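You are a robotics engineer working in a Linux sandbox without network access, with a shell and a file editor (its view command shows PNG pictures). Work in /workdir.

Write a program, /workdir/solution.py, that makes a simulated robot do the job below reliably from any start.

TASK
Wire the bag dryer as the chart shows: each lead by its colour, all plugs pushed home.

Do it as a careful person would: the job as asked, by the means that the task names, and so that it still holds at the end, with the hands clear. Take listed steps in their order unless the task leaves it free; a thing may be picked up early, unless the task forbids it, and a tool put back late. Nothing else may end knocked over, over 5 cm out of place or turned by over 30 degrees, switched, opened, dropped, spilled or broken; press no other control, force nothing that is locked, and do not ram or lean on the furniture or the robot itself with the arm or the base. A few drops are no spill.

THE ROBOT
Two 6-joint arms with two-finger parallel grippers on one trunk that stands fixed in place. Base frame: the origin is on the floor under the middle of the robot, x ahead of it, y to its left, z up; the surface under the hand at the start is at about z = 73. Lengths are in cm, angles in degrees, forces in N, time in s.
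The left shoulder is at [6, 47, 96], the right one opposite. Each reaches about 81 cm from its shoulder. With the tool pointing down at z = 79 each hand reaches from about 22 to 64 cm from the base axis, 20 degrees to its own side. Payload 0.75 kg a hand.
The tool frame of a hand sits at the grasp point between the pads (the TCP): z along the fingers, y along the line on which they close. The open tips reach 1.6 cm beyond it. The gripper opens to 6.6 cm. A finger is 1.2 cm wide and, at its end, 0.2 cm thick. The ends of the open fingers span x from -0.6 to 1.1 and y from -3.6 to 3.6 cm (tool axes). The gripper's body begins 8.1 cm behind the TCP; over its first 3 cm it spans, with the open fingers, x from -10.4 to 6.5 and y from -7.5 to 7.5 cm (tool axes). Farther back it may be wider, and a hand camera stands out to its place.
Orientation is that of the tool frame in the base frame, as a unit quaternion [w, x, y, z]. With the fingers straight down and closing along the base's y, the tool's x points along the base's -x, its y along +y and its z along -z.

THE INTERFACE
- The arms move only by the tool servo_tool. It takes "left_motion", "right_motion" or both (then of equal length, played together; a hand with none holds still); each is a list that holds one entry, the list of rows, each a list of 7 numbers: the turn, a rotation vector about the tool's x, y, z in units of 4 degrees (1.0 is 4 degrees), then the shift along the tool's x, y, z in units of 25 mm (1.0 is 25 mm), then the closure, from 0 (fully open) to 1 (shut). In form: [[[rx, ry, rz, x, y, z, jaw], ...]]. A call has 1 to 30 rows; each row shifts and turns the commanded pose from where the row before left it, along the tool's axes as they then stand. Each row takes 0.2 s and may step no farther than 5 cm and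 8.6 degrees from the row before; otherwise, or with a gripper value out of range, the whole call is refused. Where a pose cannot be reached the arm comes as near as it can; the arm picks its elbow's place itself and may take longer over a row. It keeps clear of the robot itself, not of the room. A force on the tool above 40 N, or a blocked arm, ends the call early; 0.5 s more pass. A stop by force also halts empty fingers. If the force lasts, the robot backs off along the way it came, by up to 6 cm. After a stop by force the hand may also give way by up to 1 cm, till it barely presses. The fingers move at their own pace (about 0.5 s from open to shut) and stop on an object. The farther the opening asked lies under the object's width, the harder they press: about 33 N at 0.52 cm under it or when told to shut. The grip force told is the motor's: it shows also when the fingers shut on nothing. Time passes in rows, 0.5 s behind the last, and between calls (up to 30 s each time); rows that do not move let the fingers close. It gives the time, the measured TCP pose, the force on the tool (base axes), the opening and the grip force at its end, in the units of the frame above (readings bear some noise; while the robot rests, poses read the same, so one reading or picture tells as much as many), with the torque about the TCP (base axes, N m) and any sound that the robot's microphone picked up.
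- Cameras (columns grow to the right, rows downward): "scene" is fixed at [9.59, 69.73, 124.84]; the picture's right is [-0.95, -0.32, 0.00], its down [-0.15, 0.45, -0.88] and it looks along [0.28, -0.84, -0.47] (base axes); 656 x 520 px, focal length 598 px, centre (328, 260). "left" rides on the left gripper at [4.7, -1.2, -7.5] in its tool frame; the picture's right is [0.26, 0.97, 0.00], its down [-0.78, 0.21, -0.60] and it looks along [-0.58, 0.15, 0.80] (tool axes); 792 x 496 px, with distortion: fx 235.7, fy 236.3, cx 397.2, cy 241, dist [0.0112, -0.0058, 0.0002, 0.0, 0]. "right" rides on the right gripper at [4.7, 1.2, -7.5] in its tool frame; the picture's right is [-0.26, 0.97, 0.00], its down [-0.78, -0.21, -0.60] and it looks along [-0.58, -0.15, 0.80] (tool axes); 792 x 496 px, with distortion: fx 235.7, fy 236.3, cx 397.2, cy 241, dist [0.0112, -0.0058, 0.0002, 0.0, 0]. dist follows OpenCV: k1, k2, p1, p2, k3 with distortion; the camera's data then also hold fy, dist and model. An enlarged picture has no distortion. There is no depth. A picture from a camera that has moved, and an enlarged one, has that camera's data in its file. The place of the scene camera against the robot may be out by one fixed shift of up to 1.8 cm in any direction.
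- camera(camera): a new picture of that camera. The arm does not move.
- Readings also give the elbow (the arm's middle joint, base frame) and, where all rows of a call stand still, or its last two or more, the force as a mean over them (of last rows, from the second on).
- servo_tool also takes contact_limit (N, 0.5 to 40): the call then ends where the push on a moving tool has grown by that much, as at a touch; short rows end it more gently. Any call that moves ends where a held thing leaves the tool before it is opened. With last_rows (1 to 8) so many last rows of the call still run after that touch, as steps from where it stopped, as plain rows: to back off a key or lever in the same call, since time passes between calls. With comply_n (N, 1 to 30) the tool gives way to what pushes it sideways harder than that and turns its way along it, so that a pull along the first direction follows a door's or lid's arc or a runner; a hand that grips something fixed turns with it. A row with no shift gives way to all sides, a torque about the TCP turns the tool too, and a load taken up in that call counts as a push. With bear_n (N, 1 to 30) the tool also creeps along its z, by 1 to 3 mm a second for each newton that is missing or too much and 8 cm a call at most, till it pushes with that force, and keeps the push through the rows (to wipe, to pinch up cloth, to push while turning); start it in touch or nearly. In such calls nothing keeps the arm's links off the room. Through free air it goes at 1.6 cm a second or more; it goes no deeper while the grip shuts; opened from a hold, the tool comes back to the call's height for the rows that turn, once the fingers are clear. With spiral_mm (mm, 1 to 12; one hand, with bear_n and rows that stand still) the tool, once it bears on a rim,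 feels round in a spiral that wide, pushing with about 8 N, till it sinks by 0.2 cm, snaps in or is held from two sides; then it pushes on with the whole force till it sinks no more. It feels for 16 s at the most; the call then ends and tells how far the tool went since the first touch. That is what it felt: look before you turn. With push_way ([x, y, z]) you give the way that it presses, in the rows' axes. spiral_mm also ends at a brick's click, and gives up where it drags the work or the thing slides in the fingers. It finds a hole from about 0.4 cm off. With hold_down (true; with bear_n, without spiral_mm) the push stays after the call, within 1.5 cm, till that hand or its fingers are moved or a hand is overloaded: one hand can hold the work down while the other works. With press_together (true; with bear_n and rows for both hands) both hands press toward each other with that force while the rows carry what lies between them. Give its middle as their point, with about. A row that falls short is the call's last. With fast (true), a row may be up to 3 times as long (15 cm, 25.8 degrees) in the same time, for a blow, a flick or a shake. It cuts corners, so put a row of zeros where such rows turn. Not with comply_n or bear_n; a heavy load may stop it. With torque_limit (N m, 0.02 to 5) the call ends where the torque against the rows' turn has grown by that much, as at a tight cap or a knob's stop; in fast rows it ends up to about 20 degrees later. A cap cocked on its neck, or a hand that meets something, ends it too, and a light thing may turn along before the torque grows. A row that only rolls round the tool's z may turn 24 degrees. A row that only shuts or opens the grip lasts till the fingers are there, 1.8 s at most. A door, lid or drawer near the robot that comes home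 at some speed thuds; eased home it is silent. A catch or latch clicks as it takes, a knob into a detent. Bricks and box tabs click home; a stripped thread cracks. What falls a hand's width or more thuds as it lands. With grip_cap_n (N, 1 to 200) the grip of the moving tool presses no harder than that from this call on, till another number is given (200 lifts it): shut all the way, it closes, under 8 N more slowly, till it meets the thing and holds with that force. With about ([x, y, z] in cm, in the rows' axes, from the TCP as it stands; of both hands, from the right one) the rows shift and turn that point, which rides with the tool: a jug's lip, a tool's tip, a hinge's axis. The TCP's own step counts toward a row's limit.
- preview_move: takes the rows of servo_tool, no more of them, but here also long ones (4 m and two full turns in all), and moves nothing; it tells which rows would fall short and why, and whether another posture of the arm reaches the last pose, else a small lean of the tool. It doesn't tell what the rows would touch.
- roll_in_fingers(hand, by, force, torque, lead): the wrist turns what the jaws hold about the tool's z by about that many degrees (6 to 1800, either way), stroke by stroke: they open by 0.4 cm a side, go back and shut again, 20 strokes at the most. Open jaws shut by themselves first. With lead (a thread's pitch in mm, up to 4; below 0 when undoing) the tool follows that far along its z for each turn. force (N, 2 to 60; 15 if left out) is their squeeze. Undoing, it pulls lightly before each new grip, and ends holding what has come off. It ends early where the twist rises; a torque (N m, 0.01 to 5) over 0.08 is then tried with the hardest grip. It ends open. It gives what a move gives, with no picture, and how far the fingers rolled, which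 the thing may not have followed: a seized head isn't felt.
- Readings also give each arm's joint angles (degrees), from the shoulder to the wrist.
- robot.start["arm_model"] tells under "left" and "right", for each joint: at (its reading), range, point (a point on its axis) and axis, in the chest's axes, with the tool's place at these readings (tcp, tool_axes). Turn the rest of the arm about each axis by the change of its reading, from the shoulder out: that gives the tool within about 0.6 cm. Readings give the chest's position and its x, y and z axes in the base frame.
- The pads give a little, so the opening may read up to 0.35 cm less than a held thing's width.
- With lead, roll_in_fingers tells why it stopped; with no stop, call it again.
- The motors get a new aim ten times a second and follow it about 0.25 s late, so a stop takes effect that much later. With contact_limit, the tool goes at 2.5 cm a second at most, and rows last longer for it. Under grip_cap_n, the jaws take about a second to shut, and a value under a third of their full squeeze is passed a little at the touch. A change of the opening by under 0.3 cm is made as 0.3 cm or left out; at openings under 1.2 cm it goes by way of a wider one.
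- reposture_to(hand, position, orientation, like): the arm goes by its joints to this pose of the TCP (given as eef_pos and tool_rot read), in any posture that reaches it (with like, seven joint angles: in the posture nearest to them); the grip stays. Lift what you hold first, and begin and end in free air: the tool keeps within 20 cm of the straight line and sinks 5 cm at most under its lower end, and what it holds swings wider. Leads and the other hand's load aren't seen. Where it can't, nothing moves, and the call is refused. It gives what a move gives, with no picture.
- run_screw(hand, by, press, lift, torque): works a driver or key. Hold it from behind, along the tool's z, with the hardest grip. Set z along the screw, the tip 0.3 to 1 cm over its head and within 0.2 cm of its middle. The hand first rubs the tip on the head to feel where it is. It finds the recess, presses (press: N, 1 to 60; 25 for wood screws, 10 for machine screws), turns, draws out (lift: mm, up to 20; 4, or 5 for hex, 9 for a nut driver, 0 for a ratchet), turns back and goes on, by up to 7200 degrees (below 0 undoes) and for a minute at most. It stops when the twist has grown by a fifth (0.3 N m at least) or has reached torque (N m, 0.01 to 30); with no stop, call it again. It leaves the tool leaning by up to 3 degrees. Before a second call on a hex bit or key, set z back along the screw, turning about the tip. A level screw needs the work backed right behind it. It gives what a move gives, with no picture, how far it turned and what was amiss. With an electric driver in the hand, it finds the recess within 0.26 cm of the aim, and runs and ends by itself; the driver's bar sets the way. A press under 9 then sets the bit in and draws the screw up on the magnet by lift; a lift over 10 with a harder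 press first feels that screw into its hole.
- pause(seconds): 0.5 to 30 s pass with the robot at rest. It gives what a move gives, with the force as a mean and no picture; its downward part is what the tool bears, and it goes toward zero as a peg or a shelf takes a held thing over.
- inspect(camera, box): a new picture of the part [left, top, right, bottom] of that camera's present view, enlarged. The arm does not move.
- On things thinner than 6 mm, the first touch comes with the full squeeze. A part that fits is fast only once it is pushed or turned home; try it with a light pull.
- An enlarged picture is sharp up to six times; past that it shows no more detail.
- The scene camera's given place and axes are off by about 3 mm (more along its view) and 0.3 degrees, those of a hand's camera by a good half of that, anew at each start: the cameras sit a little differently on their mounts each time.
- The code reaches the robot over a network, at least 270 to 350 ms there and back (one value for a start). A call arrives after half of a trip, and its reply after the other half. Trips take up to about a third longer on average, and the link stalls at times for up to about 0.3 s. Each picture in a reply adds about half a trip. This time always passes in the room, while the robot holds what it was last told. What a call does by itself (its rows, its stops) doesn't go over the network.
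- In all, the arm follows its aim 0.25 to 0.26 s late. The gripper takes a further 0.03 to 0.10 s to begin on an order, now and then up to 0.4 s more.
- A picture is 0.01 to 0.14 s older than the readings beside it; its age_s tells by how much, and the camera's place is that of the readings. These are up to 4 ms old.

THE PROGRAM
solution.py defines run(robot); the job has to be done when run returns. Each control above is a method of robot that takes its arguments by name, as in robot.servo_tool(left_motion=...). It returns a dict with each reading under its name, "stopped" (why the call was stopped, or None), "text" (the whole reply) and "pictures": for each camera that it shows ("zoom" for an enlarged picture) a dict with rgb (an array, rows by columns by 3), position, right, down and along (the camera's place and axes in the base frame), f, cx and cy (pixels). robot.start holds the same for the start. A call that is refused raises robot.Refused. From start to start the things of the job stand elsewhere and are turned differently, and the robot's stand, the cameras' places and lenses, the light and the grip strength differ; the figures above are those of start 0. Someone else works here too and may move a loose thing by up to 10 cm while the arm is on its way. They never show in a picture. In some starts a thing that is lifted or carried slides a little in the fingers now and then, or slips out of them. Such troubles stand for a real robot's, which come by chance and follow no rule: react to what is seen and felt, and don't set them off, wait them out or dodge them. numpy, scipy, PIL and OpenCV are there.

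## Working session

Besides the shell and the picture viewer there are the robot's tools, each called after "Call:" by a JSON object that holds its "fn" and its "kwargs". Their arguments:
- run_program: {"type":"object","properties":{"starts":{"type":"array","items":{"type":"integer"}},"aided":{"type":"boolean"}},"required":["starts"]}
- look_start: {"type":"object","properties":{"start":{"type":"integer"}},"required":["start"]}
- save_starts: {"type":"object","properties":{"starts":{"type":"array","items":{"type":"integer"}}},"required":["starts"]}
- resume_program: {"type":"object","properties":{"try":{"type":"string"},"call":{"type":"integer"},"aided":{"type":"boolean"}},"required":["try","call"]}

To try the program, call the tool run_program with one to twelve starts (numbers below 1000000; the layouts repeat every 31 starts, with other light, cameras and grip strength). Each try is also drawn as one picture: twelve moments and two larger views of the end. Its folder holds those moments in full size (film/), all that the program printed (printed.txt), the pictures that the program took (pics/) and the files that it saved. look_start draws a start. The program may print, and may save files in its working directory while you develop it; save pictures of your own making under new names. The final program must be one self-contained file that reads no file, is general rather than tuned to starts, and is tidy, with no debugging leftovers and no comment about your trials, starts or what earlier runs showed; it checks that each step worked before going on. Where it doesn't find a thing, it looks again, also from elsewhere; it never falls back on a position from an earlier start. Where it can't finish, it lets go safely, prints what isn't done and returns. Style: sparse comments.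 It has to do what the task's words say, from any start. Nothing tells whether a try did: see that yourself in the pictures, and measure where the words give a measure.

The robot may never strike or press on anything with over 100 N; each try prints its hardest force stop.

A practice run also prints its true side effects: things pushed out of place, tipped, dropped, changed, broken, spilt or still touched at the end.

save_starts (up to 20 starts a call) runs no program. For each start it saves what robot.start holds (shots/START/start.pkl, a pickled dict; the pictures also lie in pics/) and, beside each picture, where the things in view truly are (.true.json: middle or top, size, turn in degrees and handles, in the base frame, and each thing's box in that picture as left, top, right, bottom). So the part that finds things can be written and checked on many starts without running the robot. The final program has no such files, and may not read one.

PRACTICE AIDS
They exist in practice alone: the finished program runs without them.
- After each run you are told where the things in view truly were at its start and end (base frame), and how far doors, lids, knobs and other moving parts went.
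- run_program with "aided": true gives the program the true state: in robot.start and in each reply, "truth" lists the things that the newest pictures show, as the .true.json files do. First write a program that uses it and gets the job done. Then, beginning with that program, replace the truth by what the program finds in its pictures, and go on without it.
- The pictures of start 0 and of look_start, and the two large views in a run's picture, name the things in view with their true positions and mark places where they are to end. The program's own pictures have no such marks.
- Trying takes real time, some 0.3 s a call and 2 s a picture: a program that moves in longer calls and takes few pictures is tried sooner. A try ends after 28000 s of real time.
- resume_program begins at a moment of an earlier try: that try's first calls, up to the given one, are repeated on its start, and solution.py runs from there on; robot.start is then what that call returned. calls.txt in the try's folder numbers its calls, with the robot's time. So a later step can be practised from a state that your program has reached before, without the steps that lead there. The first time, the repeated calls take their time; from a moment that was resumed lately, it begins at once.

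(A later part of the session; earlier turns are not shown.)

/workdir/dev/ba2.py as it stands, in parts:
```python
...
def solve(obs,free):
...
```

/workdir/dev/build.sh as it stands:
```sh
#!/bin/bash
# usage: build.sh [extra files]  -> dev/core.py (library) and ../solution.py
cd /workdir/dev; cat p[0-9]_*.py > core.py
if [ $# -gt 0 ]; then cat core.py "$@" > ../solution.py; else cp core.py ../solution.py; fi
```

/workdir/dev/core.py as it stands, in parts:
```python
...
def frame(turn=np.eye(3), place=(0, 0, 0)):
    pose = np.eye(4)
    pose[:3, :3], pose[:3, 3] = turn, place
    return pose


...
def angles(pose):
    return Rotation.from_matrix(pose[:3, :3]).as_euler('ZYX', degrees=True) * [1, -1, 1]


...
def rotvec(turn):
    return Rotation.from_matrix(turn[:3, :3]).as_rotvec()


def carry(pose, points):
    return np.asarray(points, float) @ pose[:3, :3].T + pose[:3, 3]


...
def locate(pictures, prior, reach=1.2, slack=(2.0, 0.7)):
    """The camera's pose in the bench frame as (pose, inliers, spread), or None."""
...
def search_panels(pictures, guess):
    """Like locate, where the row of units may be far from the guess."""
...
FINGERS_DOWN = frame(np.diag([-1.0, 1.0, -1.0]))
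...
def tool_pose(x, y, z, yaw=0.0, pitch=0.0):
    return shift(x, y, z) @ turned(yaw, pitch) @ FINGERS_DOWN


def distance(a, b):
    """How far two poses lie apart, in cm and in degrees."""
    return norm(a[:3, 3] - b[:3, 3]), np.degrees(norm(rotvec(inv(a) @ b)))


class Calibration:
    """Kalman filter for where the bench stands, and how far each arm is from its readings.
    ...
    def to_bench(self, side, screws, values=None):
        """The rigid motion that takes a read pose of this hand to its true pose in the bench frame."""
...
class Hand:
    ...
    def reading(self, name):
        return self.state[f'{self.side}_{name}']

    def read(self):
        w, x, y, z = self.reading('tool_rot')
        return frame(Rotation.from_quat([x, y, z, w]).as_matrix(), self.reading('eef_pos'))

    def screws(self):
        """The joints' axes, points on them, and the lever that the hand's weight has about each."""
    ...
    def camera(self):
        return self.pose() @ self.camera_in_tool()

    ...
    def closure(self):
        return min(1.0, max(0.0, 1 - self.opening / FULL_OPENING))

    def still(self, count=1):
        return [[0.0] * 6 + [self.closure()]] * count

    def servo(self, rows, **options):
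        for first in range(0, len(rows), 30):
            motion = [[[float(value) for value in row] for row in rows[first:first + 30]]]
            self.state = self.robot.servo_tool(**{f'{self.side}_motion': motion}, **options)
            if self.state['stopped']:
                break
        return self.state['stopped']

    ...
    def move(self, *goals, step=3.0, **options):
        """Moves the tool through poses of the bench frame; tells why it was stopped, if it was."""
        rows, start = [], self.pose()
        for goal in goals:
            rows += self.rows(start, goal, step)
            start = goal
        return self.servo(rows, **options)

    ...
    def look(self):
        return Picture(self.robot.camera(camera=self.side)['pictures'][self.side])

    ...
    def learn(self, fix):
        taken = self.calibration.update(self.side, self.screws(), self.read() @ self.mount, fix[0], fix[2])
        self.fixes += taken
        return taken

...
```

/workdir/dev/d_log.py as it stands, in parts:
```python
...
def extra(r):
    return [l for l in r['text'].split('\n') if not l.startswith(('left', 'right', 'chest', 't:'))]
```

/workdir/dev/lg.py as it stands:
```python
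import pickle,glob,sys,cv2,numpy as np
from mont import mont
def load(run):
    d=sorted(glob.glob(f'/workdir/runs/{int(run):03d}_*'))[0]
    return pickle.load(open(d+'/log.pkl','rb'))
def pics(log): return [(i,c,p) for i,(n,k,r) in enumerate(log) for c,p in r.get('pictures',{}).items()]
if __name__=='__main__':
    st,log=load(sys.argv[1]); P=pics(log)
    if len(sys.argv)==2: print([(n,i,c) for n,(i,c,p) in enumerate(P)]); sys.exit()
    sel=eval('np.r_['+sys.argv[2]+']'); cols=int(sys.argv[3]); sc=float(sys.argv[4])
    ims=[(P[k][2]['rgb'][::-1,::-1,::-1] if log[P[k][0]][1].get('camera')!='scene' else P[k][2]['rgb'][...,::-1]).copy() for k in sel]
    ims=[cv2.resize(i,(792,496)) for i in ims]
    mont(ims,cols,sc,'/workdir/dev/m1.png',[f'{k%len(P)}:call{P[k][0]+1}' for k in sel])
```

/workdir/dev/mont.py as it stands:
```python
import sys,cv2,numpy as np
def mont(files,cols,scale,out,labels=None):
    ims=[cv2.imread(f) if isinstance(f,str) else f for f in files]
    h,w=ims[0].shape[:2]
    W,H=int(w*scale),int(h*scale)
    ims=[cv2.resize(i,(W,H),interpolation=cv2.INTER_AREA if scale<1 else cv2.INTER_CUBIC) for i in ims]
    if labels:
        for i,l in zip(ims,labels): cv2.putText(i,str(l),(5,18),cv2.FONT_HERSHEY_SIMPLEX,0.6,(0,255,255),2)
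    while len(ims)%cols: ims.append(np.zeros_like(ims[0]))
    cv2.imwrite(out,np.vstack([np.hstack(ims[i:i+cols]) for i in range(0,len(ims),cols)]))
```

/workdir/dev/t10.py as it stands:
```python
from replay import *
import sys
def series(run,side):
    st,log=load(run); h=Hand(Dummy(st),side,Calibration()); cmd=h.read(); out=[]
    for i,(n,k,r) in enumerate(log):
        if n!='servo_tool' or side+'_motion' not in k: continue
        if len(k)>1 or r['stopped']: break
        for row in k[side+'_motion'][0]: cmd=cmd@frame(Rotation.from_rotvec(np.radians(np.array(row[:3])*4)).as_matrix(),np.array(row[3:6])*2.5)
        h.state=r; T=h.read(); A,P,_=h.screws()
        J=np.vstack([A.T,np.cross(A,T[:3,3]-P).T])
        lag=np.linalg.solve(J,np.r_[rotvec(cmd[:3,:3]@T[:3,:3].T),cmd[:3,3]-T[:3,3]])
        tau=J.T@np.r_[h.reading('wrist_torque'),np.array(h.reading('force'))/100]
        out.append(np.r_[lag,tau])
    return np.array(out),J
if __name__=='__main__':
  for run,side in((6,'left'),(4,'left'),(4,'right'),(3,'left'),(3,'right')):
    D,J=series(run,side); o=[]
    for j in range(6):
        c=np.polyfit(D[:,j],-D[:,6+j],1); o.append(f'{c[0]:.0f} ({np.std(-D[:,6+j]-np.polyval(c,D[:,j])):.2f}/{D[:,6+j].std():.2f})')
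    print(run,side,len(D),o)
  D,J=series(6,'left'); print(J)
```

```bash
cd /workdir/dev; python3 -c "
from lg import *
st,log=load(8)
import pprint
pprint.pprint(st['arm_model'])
print(st.keys())
for t in st['truth']: print(t)
"; nproc; free -g
```

```text
{'left': {'at': [56.62, 38.34, 0.0, 47.24, 0.0, 95.49, 56.2],
          'axis': [[0.0, 0.0, -1.0],
                   [0.835, 0.5502, 0.0],
                   [0.0, 0.0, 0.0],
                   [0.835, 0.5502, 0.0],
                   [-0.5485, 0.8326, -0.0772],
                   [0.8351, 0.5502, -0.0001],
                   [0.0103, -0.0155, 0.9998]],
          'point': [[6.0, 47.0, -4.81],
                    [6.0, 47.0, 0.0],
                    [6.0, 47.0, 0.0],
                    [18.81, 27.56, 19.84],
                    [29.78, 10.91, 21.38],
                    [35.26, 2.58, 22.15],
                    [35.16, 2.75, 11.68]],
          'range': [[-175.0, 175.0],
                    [-104.0, 70.0],
                    [0.0, 0.0],
                    [2.0, 178.0],
                    [-175.0, 175.0],
                    [-105.0, 126.0],
                    [-175.0, 175.0]],
          'slides': [False, False, False, False, False, False, False],
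          'tcp': [35.07, 2.89, 2.18],
          'tool_axes': [[-0.9999, 0.0065, 0.0096],
                        [0.0067, 0.9999, 0.0154],
                        [-0.0095, 0.0155, -0.9998]]},
 'right': {'at': [39.7, 3.55, 0.0, 83.27, -0.03, 94.1, 39.57],
           'axis': [[0.0, 0.0, 1.0],
                    [-0.6388, 0.7694, 0.0],
                    [0.0, 0.0, 0.0],
                    [-0.6388, 0.7694, 0.0],
                    [0.7682, 0.6378, 0.0555],
                    [-0.6387, 0.7694, -0.0005],
                    [-0.0119, -0.0106, -0.9999]],
           'point': [[6.0, -47.0, -4.8],
                     [6.0, -47.0, 0.0],
                     [6.0, -47.0, 0.0],
                     [12.0, -42.02, 29.57],
                     [27.37, -29.26, 30.68],
                     [35.05, -22.88, 31.24],
                     [34.92, -22.99, 20.77]],
           'range': [[-175.0, 175.0],
                     [-104.0, 70.0],
                     [0.0, 0.0],
                     [2.0, 178.0],
                     [-175.0, 175.0],
                     [-105.0, 126.0],
                     [-175.0, 175.0]],
           'slides': [False, False, False, False, False, False, False],
           'tcp': [34.82, -23.09, 11.27],
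           'tool_axes': [[-0.9999, -0.0014, 0.0112],
                         [-0.0015, 0.9999, -0.0106],
                         [-0.0111, -0.0106, -0.9999]]}}
dict_keys(['stopped', 'text', 't', 'left_eef_pos', 'left_tool_rot', 'left_force', 'left_wrist_torque', 'left_grip_width', 'left_grasp_force', 'left_joint angles', 'left_elbow', 'right_eef_pos', 'right_tool_rot', 'right_force', 'right_wrist_torque', 'right_grip_width', 'right_grasp_force', 'right_joint angles', 'right_elbow', 'chest position', 'chest axes', 'truth', 'pictures', 'arm_model'])
{'name': 'red lead', 'centre': [24.1, 8.8, 73.2], 'corners': [[37.0, 18.8, 73.6], [25.9, 21.4, 73.2], [18.5, -2.4, 73.2], [28.7, -6.9, 73.6]], 'top_z': 73.6}
{'name': 'red plug', 'centre': [30.8, -7.6, 73.6], 'size': [1.3, 1.2, 4.8], 'yaw': -108.0, 'tilt': 90, 'foot_top_z': [73.0, 74.2]}
{'name': 'red plug', 'centre': [39.1, 18.1, 73.6], 'size': [1.3, 1.2, 4.8], 'yaw': -108.0, 'tilt': 90, 'foot_top_z': [73.0, 74.2]}
{'name': 'white lead', 'centre': [33.1, 0.8, 73.3], 'corners': [[40.5, -5.6, 73.6], [37.6, 9.6, 73.6], [30.4, 7.4, 73.2], [33.1, -6.3, 73.2]], 'top_z': 73.6}
{'name': 'white plug', 'centre': [42.9, -5.2, 73.6], 'size': [1.3, 1.2, 5.2], 'yaw': -79.0, 'tilt': 90, 'foot_top_z': [73.0, 74.2]}
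{'name': 'white plug', 'centre': [39.9, 10.0, 73.6], 'size': [1.3, 1.2, 5.2], 'yaw': -79.0, 'tilt': 90, 'foot_top_z': [73.0, 74.2]}
{'name': 'yellow lead', 'centre': [28.5, -28.5, 73.3], 'corners': [[35.0, -35.9, 73.6], [34.1, -20.4, 73.6], [26.3, -21.8, 73.2], [26.9, -35.6, 73.2]], 'top_z': 73.6}
{'name': 'yellow plug', 'centre': [36.3, -20.3, 73.6], 'size': [1.3, 1.2, 4.8], 'yaw': -87.0, 'tilt': 90, 'foot_top_z': [73.0, 74.2]}
{'name': 'yellow plug', 'centre': [37.1, -35.8, 73.6], 'size': [1.3, 1.2, 4.8], 'yaw': -87.0, 'tilt': 90, 'foot_top_z': [73.0, 74.2]}
{'name': 'blue lead', 'centre': [28.0, -26.4, 73.2], 'corners': [[39.6, -14.9, 73.6], [28.1, -14.3, 73.2], [23.4, -38.3, 73.2], [34.5, -41.4, 73.6]], 'top_z': 73.6}
{'name': 'blue plug', 'centre': [41.7, -15.3, 73.6], 'size': [1.3, 1.2, 4.8], 'yaw': -101.0, 'tilt': 90, 'foot_top_z': [73.0, 74.2]}
{'name': 'blue plug', 'centre': [36.6, -41.8, 73.6], 'size': [1.3, 1.2, 4.8], 'yaw': -101.0, 'tilt': 90, 'foot_top_z': [73.0, 74.2]}
{'name': 'wiring chart', 'centre': [71.9, -10.0, 86.3], 'size': [42.0, 19.3, 26.5], 'yaw': -90.0, 'tilt': 0, 'foot_top_z': [73.0, 99.5]}
2
               total        used        free      shared  buff/cache   available
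Mem:               3           0           3           0           0           3
Swap:              0           0           0
```

```bash
cd /workdir/dev; python3 lg.py 8 "7,9,11,13,15,17" 2 1
```

```text
(no output)
```

View /workdir/dev/m1.png

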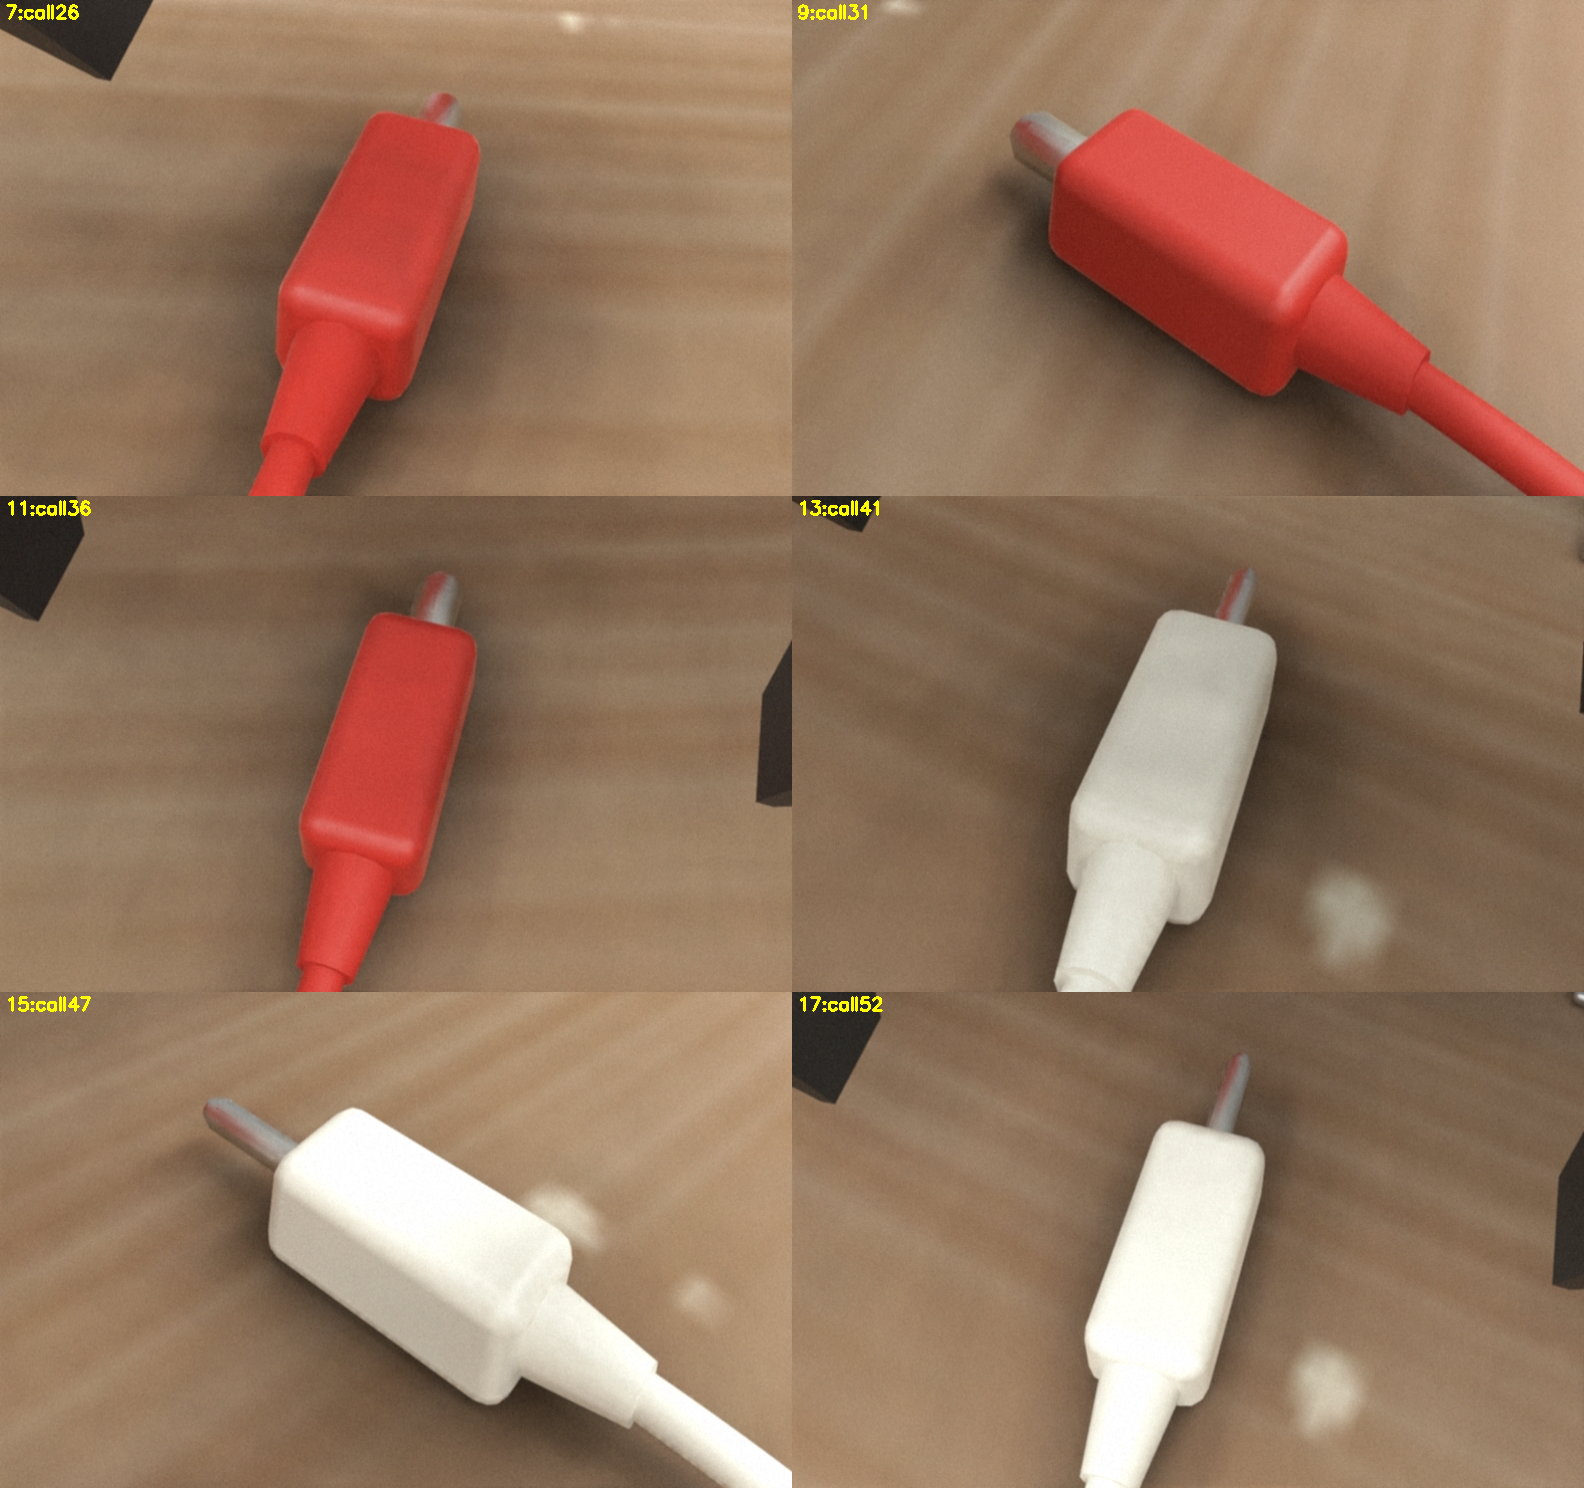

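```bash
cd /workdir/dev; python3 lg.py 8 "18,19,20,21,22,23,24,25,26,27,28,29" 4 .55
```

```text
(no output)
```

View /workdir/dev/m1.png

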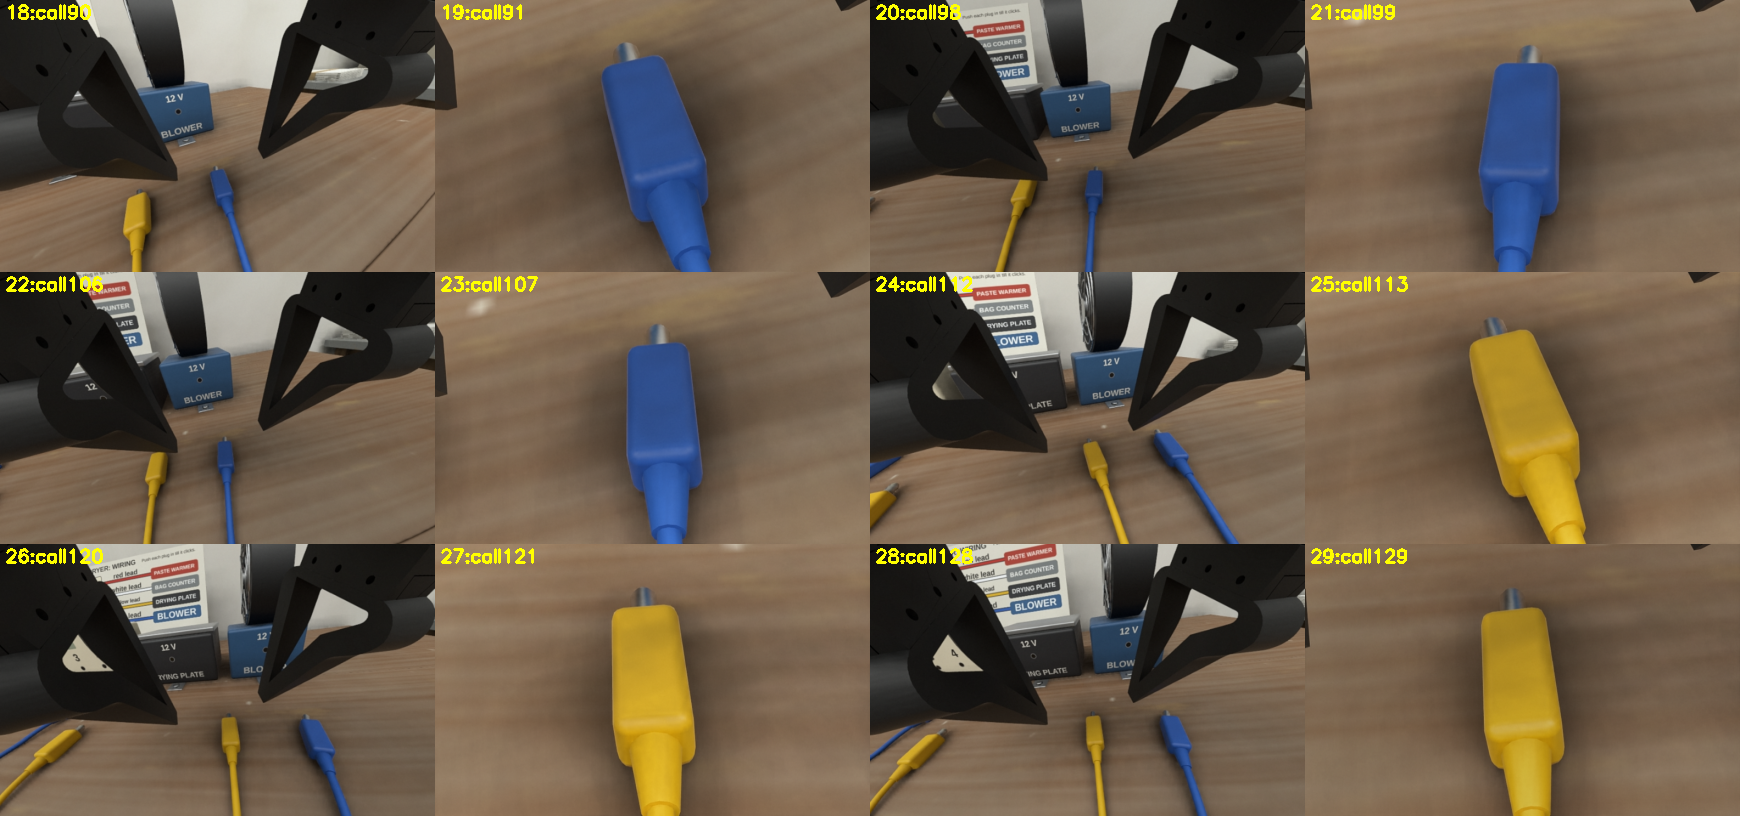

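```bash
cd /workdir/dev; python3 - <<'E'
from replay import *
st,log=load(8)
h=Hand(Dummy(st),'right',Calibration())
for i,(n,k,r) in enumerate(log):
    if i<82 or i>135: continue
    if n=='servo_tool':
        h.state=r
        rows=np.array(k.get('right_motion',k.get('left_motion'))[0])
        print(i+1,list(k)[0][:5],len(rows),'sum',rows[:,:3].sum(0)*4,rows[:,3:6].sum(0)*2.5,'->',h.read()[:3,3],angles(h.read()@FINGERS_DOWN),np.array(r['right_joint angles']),r['t'],[l[:150] for l in r['text'].split('\n') if not l.startswith(('left','right','chest','t:'))])
E
```

```text
83 left_ 2 sum [0. 0. 0.] [0. 0. 0.] -> [ 33.82 -38.72  93.95] [ 5.56 30.03 -3.04] [ 25.1 -23.6   0.  142.8 -22.   35.2  35.5] 103.8 []
84 left_ 3 sum [-0. -0.  0.] [-3.39  0.12 -7.25] -> [ 33.82 -38.72  93.95] [ 5.56 30.03 -3.04] [ 25.1 -23.6   0.  142.8 -22.   35.2  35.5] 105.2 []
85 left_ 9 sum [ 1.71 -5.99 -0.91] [  3.71  19.82 -16.46] -> [ 33.82 -38.72  93.95] [ 5.56 30.03 -3.04] [ 25.1 -23.6   0.  142.8 -22.   35.2  35.5] 107.8 []
86 right 5 sum [ 5.04  3.87 10.11] [ 3.12 -2.81 13.31] -> [ 37.22 -41.88  81.12] [-6.45 26.4  -2.14] [ 17.    5.8   0.  145.2 -66.6  13.3  87.3] 109.7 []
87 right 2 sum [-0.49  1.27 -1.12] [2.4  0.29 3.27] -> [ 37.12 -41.67  77.43] [-6.15 25.89 -1.41] [  16.7   14.4    0.   145.6 -107.8   11.6  129. ] 110.9 []
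88 right 1 sum [ 0.18  1.05 -0.83] [ 0.78  0.15 -0.01] -> [ 36.55 -41.61  77.09] [-4.2  25.06 -2.24] [  17.1   14.7    0.   146.2 -108.2   11.6  128.1] 111.9 []
89 right 2 sum [0. 0. 0.] [0. 0. 0.] -> [ 36.47 -41.59  77.07] [-4.05 25.06 -2.39] [  17.1   14.7    0.   146.3 -108.2   11.6  128.1] 113.2 []
92 right 12 sum [-35.05  -8.76 -59.52] [-2.31  0.26 -3.89] -> [ 36.07 -41.37  77.46] [14.73 25.36 -2.15] [  10.9   12.8    0.   148.6 -175.8    6.8  172.3] 116.0 []
93 right 9 sum [-25.48  -8.5  -43.12] [-0.69 -0.16 -0.86] -> [ 36.06 -41.36  77.46] [15.22 25.34 -2.26] [  10.9   12.8    0.   148.6 -176.2    6.8  172.3] 117.0 []
94 right 9 sum [-25.33  -8.56 -42.69] [-0.69 -0.18 -0.86] -> [ 36.04 -41.37  77.46] [15.22 25.34 -2.26] [  10.9   12.8    0.   148.6 -176.2    6.8  172.3] 118.0 []
95 right 9 sum [-25.33  -8.56 -42.69] [-0.71 -0.18 -0.85] -> [ 36.03 -41.37  77.46] [15.22 25.34 -2.26] [  10.9   12.8    0.   148.7 -176.2    6.8  172.3] 119.0 []
96 right 9 sum [-25.34  -8.56 -42.69] [-0.72 -0.18 -0.84] -> [ 36.02 -41.38  77.47] [15.22 25.34 -2.26] [  10.9   12.7    0.   148.7 -176.2    6.8  172.3] 120.0 []
97 right 2 sum [0. 0. 0.] [0. 0. 0.] -> [ 36.   -41.4   77.46] [15.22 25.34 -2.26] [  10.9   12.7    0.   148.7 -176.2    6.8  172.3] 121.3 []
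100 right 5 sum [ 5.28 20.76 19.85] [-1.23 -0.01 -2.84] -> [ 35.61 -41.66  77.62] [ 9.03 22.32 -0.14] [  10.7   11.7    0.   147.6 -154.8    1.8  156.2] 123.8 []
101 right 4 sum [ 5.14 17.44 14.32] [-0.66  0.23  0.26] -> [ 35.63 -41.64  77.64] [ 8.77 22.33  0.02] [  10.7   11.7    0.   147.6 -154.2    1.7  155.9] 124.8 []
102 right 4 sum [ 5.24 17.43 14.08] [-0.64  0.22  0.27] -> [ 35.64 -41.55  77.64] [ 8.7  21.88  0.3 ] [  10.7   11.7    0.   147.2 -154.1    0.9  155.9] 125.9 []
103 right 4 sum [ 5.44 16.92 14.08] [-0.63  0.11  0.27] -> [ 35.67 -41.55  77.66] [ 8.7  21.88  0.3 ] [  10.7   11.7    0.   147.2 -154.1    0.9  155.9] 127.0 []
104 right 4 sum [ 5.44 16.92 14.08] [-0.6   0.12  0.28] -> [ 35.78 -41.52  77.66] [ 8.17 21.78  0.65] [  10.6   11.7    0.   146.9 -153.9    0.5  156. ] 128.0 []
105 right 2 sum [0. 0. 0.] [0. 0. 0.] -> [ 35.8  -41.53  77.68] [ 8.17 21.78  0.65] [  10.6   11.7    0.   146.9 -153.8    0.4  156. ] 129.3 []
108 right 3 sum [ 2.31 -2.86 -0.45] [-2.13  6.05 -1.49] -> [ 36.08 -35.74  79.56] [ 9.63 24.28 -2.19] [ 26.    9.7   0.  143.8 -67.4   9.6  82.1] 132.7 []
109 right 1 sum [ 0.17 -0.73  0.86] [0.17 0.24 2.6 ] -> [ 37.19 -35.35  77.74] [ 6.92 25.74 -1.47] [ 26.2  15.1   0.  142.3 -98.    9.6 115.6] 133.8 []
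110 right 1 sum [-0.25  0.85 -1.64] [ 0.53 -0.06  0.46] -> [ 37.04 -35.33  77.13] [ 9.58 25.19 -2.38] [  26.2   16.4    0.   142.2 -102.9    9.6  118.2] 134.8 []
111 right 2 sum [0. 0. 0.] [0. 0. 0.] -> [ 37.06 -35.31  77.1 ] [ 9.73 25.17 -2.53] [  26.2   16.4    0.   142.2 -103.5    9.6  118.8] 136.0 []
114 right 12 sum [-35.29  -8.72 -59.67] [-2.1   0.06 -3.97] -> [ 36.91 -35.12  77.49] [21.55 25.64 -0.65] [  21.4   15.     0.   143.6 -171.3    4.2  171.1] 138.5 []
115 right 10 sum [-27.7   -7.49 -49.34] [-0.26 -0.17 -1.07] -> [ 36.88 -35.1   77.49] [23.4  25.57 -1.42] [  21.4   15.     0.   143.6 -172.8    4.3  171. ] 139.5 []
116 right 10 sum [-27.47  -7.9  -47.71] [-0.26 -0.21 -1.07] -> [ 36.87 -35.1   77.49] [23.4  25.57 -1.42] [  21.4   15.     0.   143.6 -172.8    4.3  171. ] 140.5 []
117 right 10 sum [-27.47  -7.9  -47.71] [-0.26 -0.22 -1.07] -> [ 36.86 -35.11  77.49] [23.4  25.57 -1.42] [  21.4   15.     0.   143.7 -172.8    4.3  171. ] 141.5 []
118 right 10 sum [-27.47  -7.9  -47.71] [-0.28 -0.21 -1.06] -> [ 36.84 -35.11  77.49] [23.4  25.57 -1.42] [  21.4   15.     0.   143.7 -172.8    4.3  171. ] 142.6 []
119 right 2 sum [0. 0. 0.] [0. 0. 0.] -> [ 36.83 -35.11  77.49] [23.38 25.7  -1.33] [  21.4   14.9    0.   143.7 -172.8    4.3  171. ] 143.8 []
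122 right 5 sum [ 4.8  20.98 14.31] [-0.84 -0.36 -2.91] -> [ 36.49 -35.35  77.41] [21.84 24.11 -0.66] [  21.2   14.7    0.   143.5 -169.2    2.4  168.6] 146.0 []
123 right 4 sum [ 4.77 19.31 13.  ] [-0.33 -0.26 -0.03] -> [ 36.54 -35.36  77.43] [21.29 23.53 -0.43] [  21.    14.7    0.   143.  -167.7    1.2  167.4] 147.1 []
124 right 4 sum [ 4.75 18.71 12.52] [-0.28 -0.24 -0.03] -> [ 36.64 -35.45  77.45] [20.79 22.5  -0.03] [  20.5   14.7    0.   142.2 -168.2   -0.7  167.9] 148.1 []
125 right 4 sum [ 4.89 17.64 12.14] [-0.19 -0.15 -0.03] -> [ 36.78 -35.57  77.53] [20.49 22.06  0.23] [  20.2   14.6    0.   141.8 -168.7   -1.6  168.4] 149.1 []
126 right 4 sum [ 5.02 17.18 11.9 ] [-0.06 -0.02  0.02] -> [ 36.87 -35.66  77.6 ] [19.83 21.26  0.5 ] [  19.9   14.5    0.   141.2 -171.3   -3.1  171.3] 150.1 []
127 right 2 sum [0. 0. 0.] [0. 0. 0.] -> [ 36.91 -35.66  77.62] [20.07 21.26  0.46] [  19.9   14.5    0.   141.1 -171.6   -3.1  171.4] 151.3 []
130 right 3 sum [0. 0. 0.] [0. 0. 0.] -> [ 37.   -35.7   77.66] [20.12 21.48  0.29] [  19.9   14.5    0.   141.  -173.8   -3.2  173.6] 154.3 []
131 right 8 sum [ 8.11 -3.34 13.4 ] [-8.79 21.01 -0.74] -> [ 37.05 -35.68  77.67] [19.76 21.34  0.27] [  19.8   14.5    0.   140.9 -175.3   -3.3  175.3] 155.6 []
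132 right 8 sum [ 7.94 -3.47 13.08] [-11.13  20.41   2.96] -> [ 37.17 -35.57  77.72] [19.74 21.58  0.34] [  19.9   14.5    0.   140.8 -175.    -3.2  175.2] 156.6 []
133 right 8 sum [ 8.05 -3.25 13.05] [-10.97  20.32   3.  ] -> [ 37.28 -35.5   77.79] [19.77 21.82  0.3 ] [  20.1   14.5    0.   140.6 -175.7   -3.2  175.9] 157.6 []
134 right 8 sum [ 8.07 -3.01 13.06] [-10.84  20.26   3.04] -> [ 37.39 -35.42  77.87] [19.98 21.84  0.37] [  20.1   14.5    0.   140.3 -173.9   -3.4  173.9] 158.6 []
135 right 8 sum [ 8.23 -3.01 13.26] [-10.74  20.17   3.1 ] -> [ 37.57 -35.27  77.96] [19.97 21.97  0.47] [  20.1   14.5    0.   140.  -172.5   -3.5  172.6] 159.7 []
136 right 1 sum [-0. -0.  0.] [-0.47 -0.45  0.17] -> [ 38.11 -35.29  78.03] [20.45 22.22  0.45] [  19.6   14.9    0.   139.  -169.    -4.1  168.3] 160.8 []
```

```bash
cd /workdir/dev
cat > t11.py <<'E'
from replay import *
def fk(model,chest,q):
    pose=chest.copy(); k=0
    for axis,point,at,now in zip(model['axis'],model['point'],model['at'],q):
        if norm(axis)>.5:
            t=Rotation.from_rotvec(np.array(axis)/norm(axis)*np.radians(now-at)).as_matrix(); pose=pose@frame(t,point-t@point)
    return pose@frame(np.array(model['tool_axes']).T,model['tcp'])
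for run in (4,6,7,8):
    st,log=load(run)
    for side in('left','right'):
        h=Hand(Dummy(st),side,Calibration()); E=[]
        for n,k,r in log:
            if 'left_eef_pos' in r and side+'_motion' in k:
                h.state=r; T=fk(st['arm_model'][side],frame(np.array(r['chest axes']).T,r['chest position']),h.reading('joint angles')); M=h.read()
                E.append(np.r_[T[:3,3]-M[:3,3],np.degrees(rotvec(inv(M)@T))])
        if E: print(run,side,len(E),np.mean(E,0),np.std(E,0),np.abs(E).max(0))
print({k:v for k,v in log[1][2].items() if k not in('truth','pictures')})
print({k:v for k,v in log[3][2]['pictures']['left'].items() if k!='rgb'})
E
python3 t11.py; python3 t10.py; cat x2.py
```

```text
4 left 13 [-0.02 -0.01 -0.01  0.01  0.03  0.  ] [0.02 0.03 0.03 0.08 0.05 0.06] [0.05 0.06 0.05 0.19 0.09 0.12]
4 right 12 [-0.   -0.01  0.02  0.01  0.02 -0.02] [0.02 0.02 0.03 0.06 0.06 0.07] [0.05 0.04 0.06 0.11 0.14 0.14]
6 left 69 [-0.02 -0.02  0.02 -0.01 -0.    0.  ] [0.02 0.03 0.03 0.07 0.06 0.06] [0.07 0.1  0.09 0.15 0.14 0.14]
6 right 10 [-0.   -0.    0.03 -0.01  0.    0.02] [0.02 0.03 0.02 0.07 0.08 0.04] [0.03 0.06 0.07 0.13 0.15 0.08]
7 left 73 [-0.02 -0.02  0.02 -0.02 -0.    0.  ] [0.03 0.03 0.03 0.07 0.06 0.06] [0.11 0.1  0.09 0.15 0.14 0.14]
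7 right 13 [ 0.   -0.    0.03 -0.01  0.    0.02] [0.02 0.03 0.03 0.06 0.08 0.05] [0.03 0.06 0.08 0.13 0.15 0.08]
8 left 59 [-0.   -0.    0.01  0.01 -0.02 -0.01] [0.03 0.02 0.03 0.05 0.05 0.07] [0.06 0.08 0.08 0.16 0.14 0.16]
8 right 77 [-0.01 -0.   -0.    0.   -0.   -0.  ] [0.03 0.02 0.02 0.05 0.06 0.06] [0.08 0.06 0.06 0.11 0.13 0.22]
{'stopped': None, 'text': "t: 4.5\nleft_eef_pos: [37.06, 17.64, 91.71]\nleft_tool_rot: [0.336, -0.004, 0.942, 0.002]\nleft_force: [1.5, -1.9, -0.7]\nleft_wrist_torque: [-0.02, 0.04, 0.06]\nleft_grip_width: 6.6\nleft_grasp_force: 0.1\nleft_joint angles: [58.1, 8.8, 0.0, 117.1, -51.2, 43.9, 93.6]\nleft_elbow: [11.51, 38.1, 124.69]\nright_eef_pos: [33.07, -30.1, 94.94]\nright_tool_rot: [0.34, 0.0, 0.94, -0.002]\nright_force: [1.8, 0.2, -0.3]\nright_wrist_torque: [-0.04, 0.04, -0.03]\nright_grip_width: 6.6\nright_grasp_force: 0.0\nright_joint angles: [50.0, -17.0, 0.0, 139.6, -49.0, 40.8, 83.6]\nright_elbow: [4.01, -49.3, 126.4]\nleft joints allow a turn about the tool's z of: [270.0, -80.0]\nchest position: [-0.01, 0.0, 96.0]\nchest axes: [[1.0, 0.0, 0.0], [0.0, 1.0, 0.0], [0.0, 0.0, 1.0]]", 't': 4.5, 'left_eef_pos': [37.06, 17.64, 91.71], 'left_tool_rot': [0.336, -0.004, 0.942, 0.002], 'left_force': [1.5, -1.9, -0.7], 'left_wrist_torque': [-0.02, 0.04, 0.06], 'left_grip_width': 6.6, 'left_grasp_force': 0.1, 'left_joint angles': [58.1, 8.8, 0.0, 117.1, -51.2, 43.9, 93.6], 'left_elbow': [11.51, 38.1, 124.69], 'right_eef_pos': [33.07, -30.1, 94.94], 'right_tool_rot': [0.34, 0.0, 0.94, -0.002], 'right_force': [1.8, 0.2, -0.3], 'right_wrist_torque': [-0.04, 0.04, -0.03], 'right_grip_width': 6.6, 'right_grasp_force': 0.0, 'right_joint angles': [50.0, -17.0, 0.0, 139.6, -49.0, 40.8, 83.6], 'right_elbow': [4.01, -49.3, 126.4], "left joints allow a turn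 about the tool's z of": [270.0, -80.0], 'chest position': [-0.01, 0.0, 96.0], 'chest axes': [[1.0, 0.0, 0.0], [0.0, 1.0, 0.0], [0.0, 0.0, 1.0]]}
{'position': array([28.52, 16.35, 94.48]), 'right': array([-0.2 ,  0.97, -0.16]), 'down': array([0.22, 0.2 , 0.95]), 'along': array([ 0.95,  0.16, -0.25]), 'f': 235.7, 'cx': 397.2, 'cy': 241.0, 'fy': 236.3, 'dist': array([ 0.01, -0.01,  0.  ,  0.  ,  0.  ]), 'model': 'radial', 'age_s': 0.043}
6 left 69 ['-6 (0.31/0.31)', '41 (0.78/0.88)', '66 (0.42/0.63)', '0 (0.10/0.10)', '14 (0.48/0.48)', '-1 (0.03/0.03)']
4 left 13 ['36 (0.37/0.40)', '15 (0.24/0.27)', '38 (0.32/0.45)', '1 (0.09/0.09)', '1 (0.37/0.37)', '-0 (0.02/0.02)']
4 right 12 ['45 (0.34/0.38)', '30 (0.36/0.43)', '74 (0.31/0.69)', '-9 (0.16/0.17)', '23 (0.36/0.39)', '1 (0.03/0.03)']
3 left 6 ['-35 (0.33/0.34)', '-10 (0.37/0.38)', '70 (0.53/0.85)', '2 (0.03/0.03)', '21 (0.53/0.55)', '-2 (0.01/0.02)']
3 right 7 ['-101 (0.25/0.35)', '11 (0.32/0.35)', '83 (0.74/0.94)', '3 (0.09/0.10)', '16 (0.56/0.56)', '-2 (0.03/0.04)']
[[  0.     0.79   0.79  -0.51   0.86  -0.4 ]
 [  0.     0.61   0.61   0.66   0.35   0.02]
 [ -1.     0.    -0.     0.55   0.37   0.91]
 [-40.58 -11.15 -21.22 -11.84  -6.24  -0.02]
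 [-39.11  14.48  27.56  -4.78  18.71   0.06]
 [ -0.   -56.01 -30.27  -5.2   -3.16  -0.01]]
RESUME = (6, 100)
def trial(robot):
    cal = Calibration(); L, R = Hand(robot, 'left', cal), Hand(robot, 'right', cal)
    robot.skip((L, R)); h = L; h.opening = 0
    R.move(tool_pose(-9, -18, 12, 70, 45)); R.settle(tool_pose(-7, -7, 7.0, 75, 55), .3)
    def side():
        R.look(); R.zoom(R.pixel((-2, 5.8, 3.8)), 6)
        print([(t['centre'], t['yaw'], t['tilt']) for t in robot.log[-1][2]['truth'] if t['name'] == 'red plug'][:1])
    side()
    def rep(tag):
        print(tag, h.state['t'], h.pose()[:3, 3], angles(h.pose() @ FINGERS_DOWN), h.reading('force'), h.reading('grip_width'), h.state['stopped'], extra(h.state))
    rep('start')
    way = h.pose()[:3, :3].T @ [1, 0, 0]
    h.servo(h.still(3), bear_n=15, spiral_mm=5, push_way=[float(v) for v in way]); rep('spiral')
    side(); h.look(); h.zoom(h.pixel((-1.5, 6, 4)), 6)
    h.servo(h.still(10), bear_n=28, push_way=[float(v) for v in way]); rep('bear')
    side(); h.look(); h.zoom(h.pixel((-1.5, 6, 4)), 6)
    h.grip(2.4); rep('open')
    side(); h.look(); h.zoom(h.pixel((-1.5, 6, 4)), 6)
    h.move(h.pose() @ shift(z=-4)); rep('back')
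    side(); h.look(); h.zoom(h.pixel((-1.5, 6, 4)), 6)
```

```bash
cd /workdir/dev; cat > k_joint.py <<'E'

class Chain:
    def __init__(s, robot, side):
        m = robot.start['arm_model'][side]; s.used = [i for i, a in enumerate(m['axis']) if norm(a) > .5]
        chest = frame(Rotation.from_matrix(np.array(robot.start['chest axes']).T).as_matrix(), robot.start['chest position'])
        ax = np.array(m['axis'])[s.used]; s.axes = (ax / norm(ax, axis=1, keepdims=True)) @ chest[:3, :3].T
        s.points = carry(chest, np.array(m['point'])[s.used]); s.at = np.radians(m['at'])[s.used]
        s.tool = chest @ frame(Rotation.from_matrix(np.array(m['tool_axes']).T).as_matrix(), m['tcp'])
    def fk(s, q):
        pose, A, P = np.eye(4), [], []
        for a, p, t in zip(s.axes, s.points, Rotation.from_rotvec(s.axes * (q - s.at)[:, None]).as_matrix()):
            A.append(pose[:3, :3] @ a); P.append(carry(pose, p)); pose = pose @ frame(t, p - t @ p)
        T = pose @ s.tool; A = np.array(A)
        return T, np.vstack([A.T, np.cross(A, T[:3, 3] - np.array(P)).T])
    def q(s, h):
        q = np.radians(h.reading('joint angles'))[s.used]; T, J = s.fk(q); M = h.read()
        W = np.r_[[1 / .0008] * 3, [1 / .006] * 3]
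        e = np.r_[rotvec(M[:3, :3] @ T[:3, :3].T), M[:3, 3] - T[:3, 3]]
        return q + np.linalg.lstsq(np.vstack([J * W[:, None], np.eye(6) / .0005]), np.r_[e * W, np.zeros(6)], rcond=None)[0]
    def ik(s, goal, q):
        for _ in range(50):
            T, J = s.fk(q); e = np.r_[rotvec(goal[:3, :3] @ T[:3, :3].T), goal[:3, 3] - T[:3, 3]]
            d = np.linalg.solve(J, e); q = q + d * min(1, .3 / (abs(d).max() + 1e-9))
        return q
def row(a, b, closure):
    d = inv(a) @ b
    return [*np.degrees(rotvec(d)) / 4, *d[:3, 3] / 2.5, closure]
E
cat > x4.py <<'E'

def trial(robot):
    cal = Calibration(); L, R = Hand(robot, 'left', cal), Hand(robot, 'right', cal)
    h = L; ch = Chain(robot, 'left'); S = dict(aim=ch.q(h)); rec = []
    def go(*qs, still=0, tag=''):
        rows = []
        for q in qs:
            a = S['aim']; n = int(max(1, np.ceil(abs(q - a).max() / .06)))
            for i in range(n): rows.append(row(ch.fk(a + (q - a) * i / n)[0], ch.fk(a + (q - a) * (i + 1) / n)[0], h.closure()))
            S['aim'] = q
        st = h.servo(rows + h.still(still)); q = ch.q(h); J = ch.fk(q)[1]
        tau = J.T @ np.r_[h.reading('wrist_torque'), np.array(h.reading('force')) / 100]
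        rec.append((tag, h.state['t'], S['aim'], q, tau, h.reading('force')))
        if st: print(tag, st, extra(h.state))
        return st
    def to(goal, **k):
        B = cal.to_bench('left', h.screws()); return go(ch.ik(inv(B) @ goal, S['aim']), **k)
    def fix():
        pics = [h.look()]
        f = search_panels(pics, h.camera()) if not h.fixes else locate(pics, h.camera())
        if f: print(h.side, len(f[1]), np.array(f[2]), np.array(distance(f[0], h.camera())), h.learn(f))
    R.move(tool_pose(-17, -30, 22, 0, 40))
    for y, z, p, yaw in ((18, 19, 40, 0), (24, 12, 50, -8), (12, 10, 45, 8)):
        to(tool_pose(-13, y, z, yaw, p), still=2, tag='survey'); fix()
    h.opening = 0
    to(tool_pose(-7, 6, 7, 0, 25), still=2, tag='near'); fix()
    d = np.radians([.08, .2, .15, .15, .15, .15])
    for sgn, n in ((1, 12), (-1, 24), (1, 24), (-1, 12)):
        for _ in range(n): go(S['aim'] + sgn * d, still=2, tag='ramp')
    for _ in range(4): go(still=10, tag='rest')
    for sgn in (1, -1, -1, 1, 1, -1): go(S['aim'] + sgn * d * 10, still=2, tag='jump')
    to(tool_pose(-2.5, 7.5, 7.5, 0, 25), still=2, tag='near')
    for k in range(14):
        if to(tool_pose(-2 + .4 * k, 7.5 + .15 * k, 7.5, 0, 25), still=3, tag='face') or norm(h.reading('force')) > 24: break
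    for k in range(k, -1, -2): to(tool_pose(-2 + .4 * k, 7.5 + .15 * k, 7.5, 0, 25), still=3, tag='face back')
    to(tool_pose(-7, 12, 7, 0, 25), still=2, tag='near'); to(tool_pose(-4, 12, 3, 0, 25), still=2, tag='near')
    for k in range(14):
        if to(tool_pose(-4, 12, 2 - .4 * k, 0, 25), still=3, tag='table') or norm(h.reading('force')) > 24: break
    for k in range(k, -1, -2): to(tool_pose(-4, 12, 2 - .4 * k, 0, 25), still=3, tag='table back')
    pickle.dump(rec, open('rec.pkl', 'wb'))
E
./build.sh d_log.py k_joint.py x4.py; python3 -c "import matplotlib; print(matplotlib.__version__)"
```

```text
Traceback (most recent call last):
  File "<string>", line 1, in <module>
    import matplotlib; print(matplotlib.__version__)
    ^^^^^^^^^^^^^^^^^
ModuleNotFoundError: No module named 'matplotlib'
```

Call:
{"fn": "run_program", "kwargs": {"starts": [0], "aided": true}}

```text
start 0: the program ran to its end; ended at 189 s after 117 calls; force stops 0; side effects: none; picture: runs/009_start0/film.png
truly, at the start (base frame, cm): red lead middle [24.5, 15.0, 73.2]; red plug middle [36.0, 1.5, 73.6], turned -90.0 degrees; red plug middle [35.8, 28.5, 73.6], turned -90.0 degrees; white lead middle [28.7, 13.1, 73.3]; white plug middle [37.6, 5.9, 73.6], turned -86.0 degrees; white plug middle [36.6, 21.4, 73.6], turned -86.0 degrees; yellow lead middle [32.6, -15.2, 73.3]; yellow plug middle [42.4, -9.4, 73.6], turned -102.0 degrees; yellow plug middle [39.1, -24.5, 73.6], turned -102.0 degrees; blue lead middle [26.8, -17.8, 73.2]; blue plug middle [37.7, -4.0, 73.6], turned -88.0 degrees; blue plug middle [38.5, -31.0, 73.6], turned -88.0 degrees; wiring chart middle [70.4, -0.6, 86.3], turned -88.0 degrees
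truly, at the end (base frame, cm): red lead middle [24.5, 15.0, 73.2]; red plug middle [36.0, 1.5, 73.6], turned -90.0 degrees; red plug middle [35.8, 28.5, 73.6], turned -90.0 degrees; white lead middle [28.7, 13.1, 73.3]; white plug middle [37.6, 5.9, 73.6], turned -86.0 degrees; white plug middle [36.6, 21.4, 73.6], turned -86.0 degrees; yellow lead middle [32.6, -15.2, 73.3]; yellow plug middle [42.4, -9.4, 73.6], turned -102.0 degrees; yellow plug middle [39.1, -24.5, 73.6], turned -102.0 degrees; blue lead middle [26.8, -17.8, 73.2]; blue plug middle [37.7, -4.0, 73.6], turned -88.0 degrees; blue plug middle [38.5, -31.0, 73.6], turned -88.0 degrees; wiring chart middle [70.4, -0.6, 86.3], turned -88.0 degrees
left 38 [0.14 0.07] [2.01 2.6 ] True
left 48 [0.12 0.05] [0.21 0.67] True
left 34 [0.21 0.09] [0.14 0.19] True
left 30 [0.15 0.05] [0.09 0.37] True
```

```bash
cd /workdir/dev; cat > plot.py <<'E'
import numpy as np,cv2
from mont import mont
COL=[(200,60,0),(0,0,220),(0,150,0),(160,0,160),(0,140,200),(90,90,90)]
def panel(series,title,w=520,h=340):
    im=np.full((h,w,3),255,np.uint8); A=np.vstack([np.c_[x,y] for x,y in series]); lo,hi=A.min(0),A.max(0); sp=np.maximum(hi-lo,1e-6); lo=lo-.05*sp; sp=sp*1.1
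    f=lambda P:np.c_[45+(P[:,0]-lo[0])/sp[0]*(w-50),h-20-(P[:,1]-lo[1])/sp[1]*(h-45)].astype(np.int32)
    for a in(0,1):
        st=10**np.floor(np.log10(sp[a]/4)); st*=5 if sp[a]/st>20 else 2 if sp[a]/st>10 else 1
        for v in np.arange(np.ceil(lo[a]/st),(lo[a]+sp[a])/st)*st:
            P=np.array([lo,lo+sp]); P[:,a]=v; p=f(P); cv2.line(im,tuple(p[0]),tuple(p[1]),(225,225,225) if abs(v)>1e-9 else(150,150,150))
            cv2.putText(im,f'{v:.3g}',(p[0][0]-10,h-5) if a==0 else(2,p[0][1]+4),0,.38,(0,0,0),1,cv2.LINE_AA)
    for k,(x,y) in enumerate(series):
        p=f(np.c_[x,y]); cv2.polylines(im,[p],False,COL[k%6],1,cv2.LINE_AA)
        for q in p: cv2.circle(im,tuple(q),2,COL[k%6],-1)
    cv2.putText(im,title,(50,16),0,.5,(0,0,0),1,cv2.LINE_AA); return im
def sheet(ps,cols,out='/workdir/dev/m1.png'): mont(ps,cols,1,out)
E
cat > t12.py <<'E'
import pickle,numpy as np
from plot import *
rec=pickle.load(open('../runs/009_start0/rec.pkl','rb'))
tag=np.array([r[0] for r in rec]); aim,q,tau=[np.array([r[i] for r in rec]) for i in(2,3,4)]; aim=np.degrees(aim);q=np.degrees(q)
ps=[]; m=(tag=='ramp')|(tag=='rest'); m2=tag=='jump'; a0=aim[m][0]
for j in range(6): ps.append(panel([(aim[x,j]-a0[j],q[x,j]-a0[j]) for x in(m,m2)],f'j{j} q vs aim'))
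for j in range(6): ps.append(panel([((aim-q)[x,j],-tau[x,j]) for x in(m,m2,np.char.startswith(tag,'face'),np.char.startswith(tag,'table'))],f'j{j} torque vs lag'))
sheet(ps,3)
E
python3 t12.py
```

```text
(no output)
```

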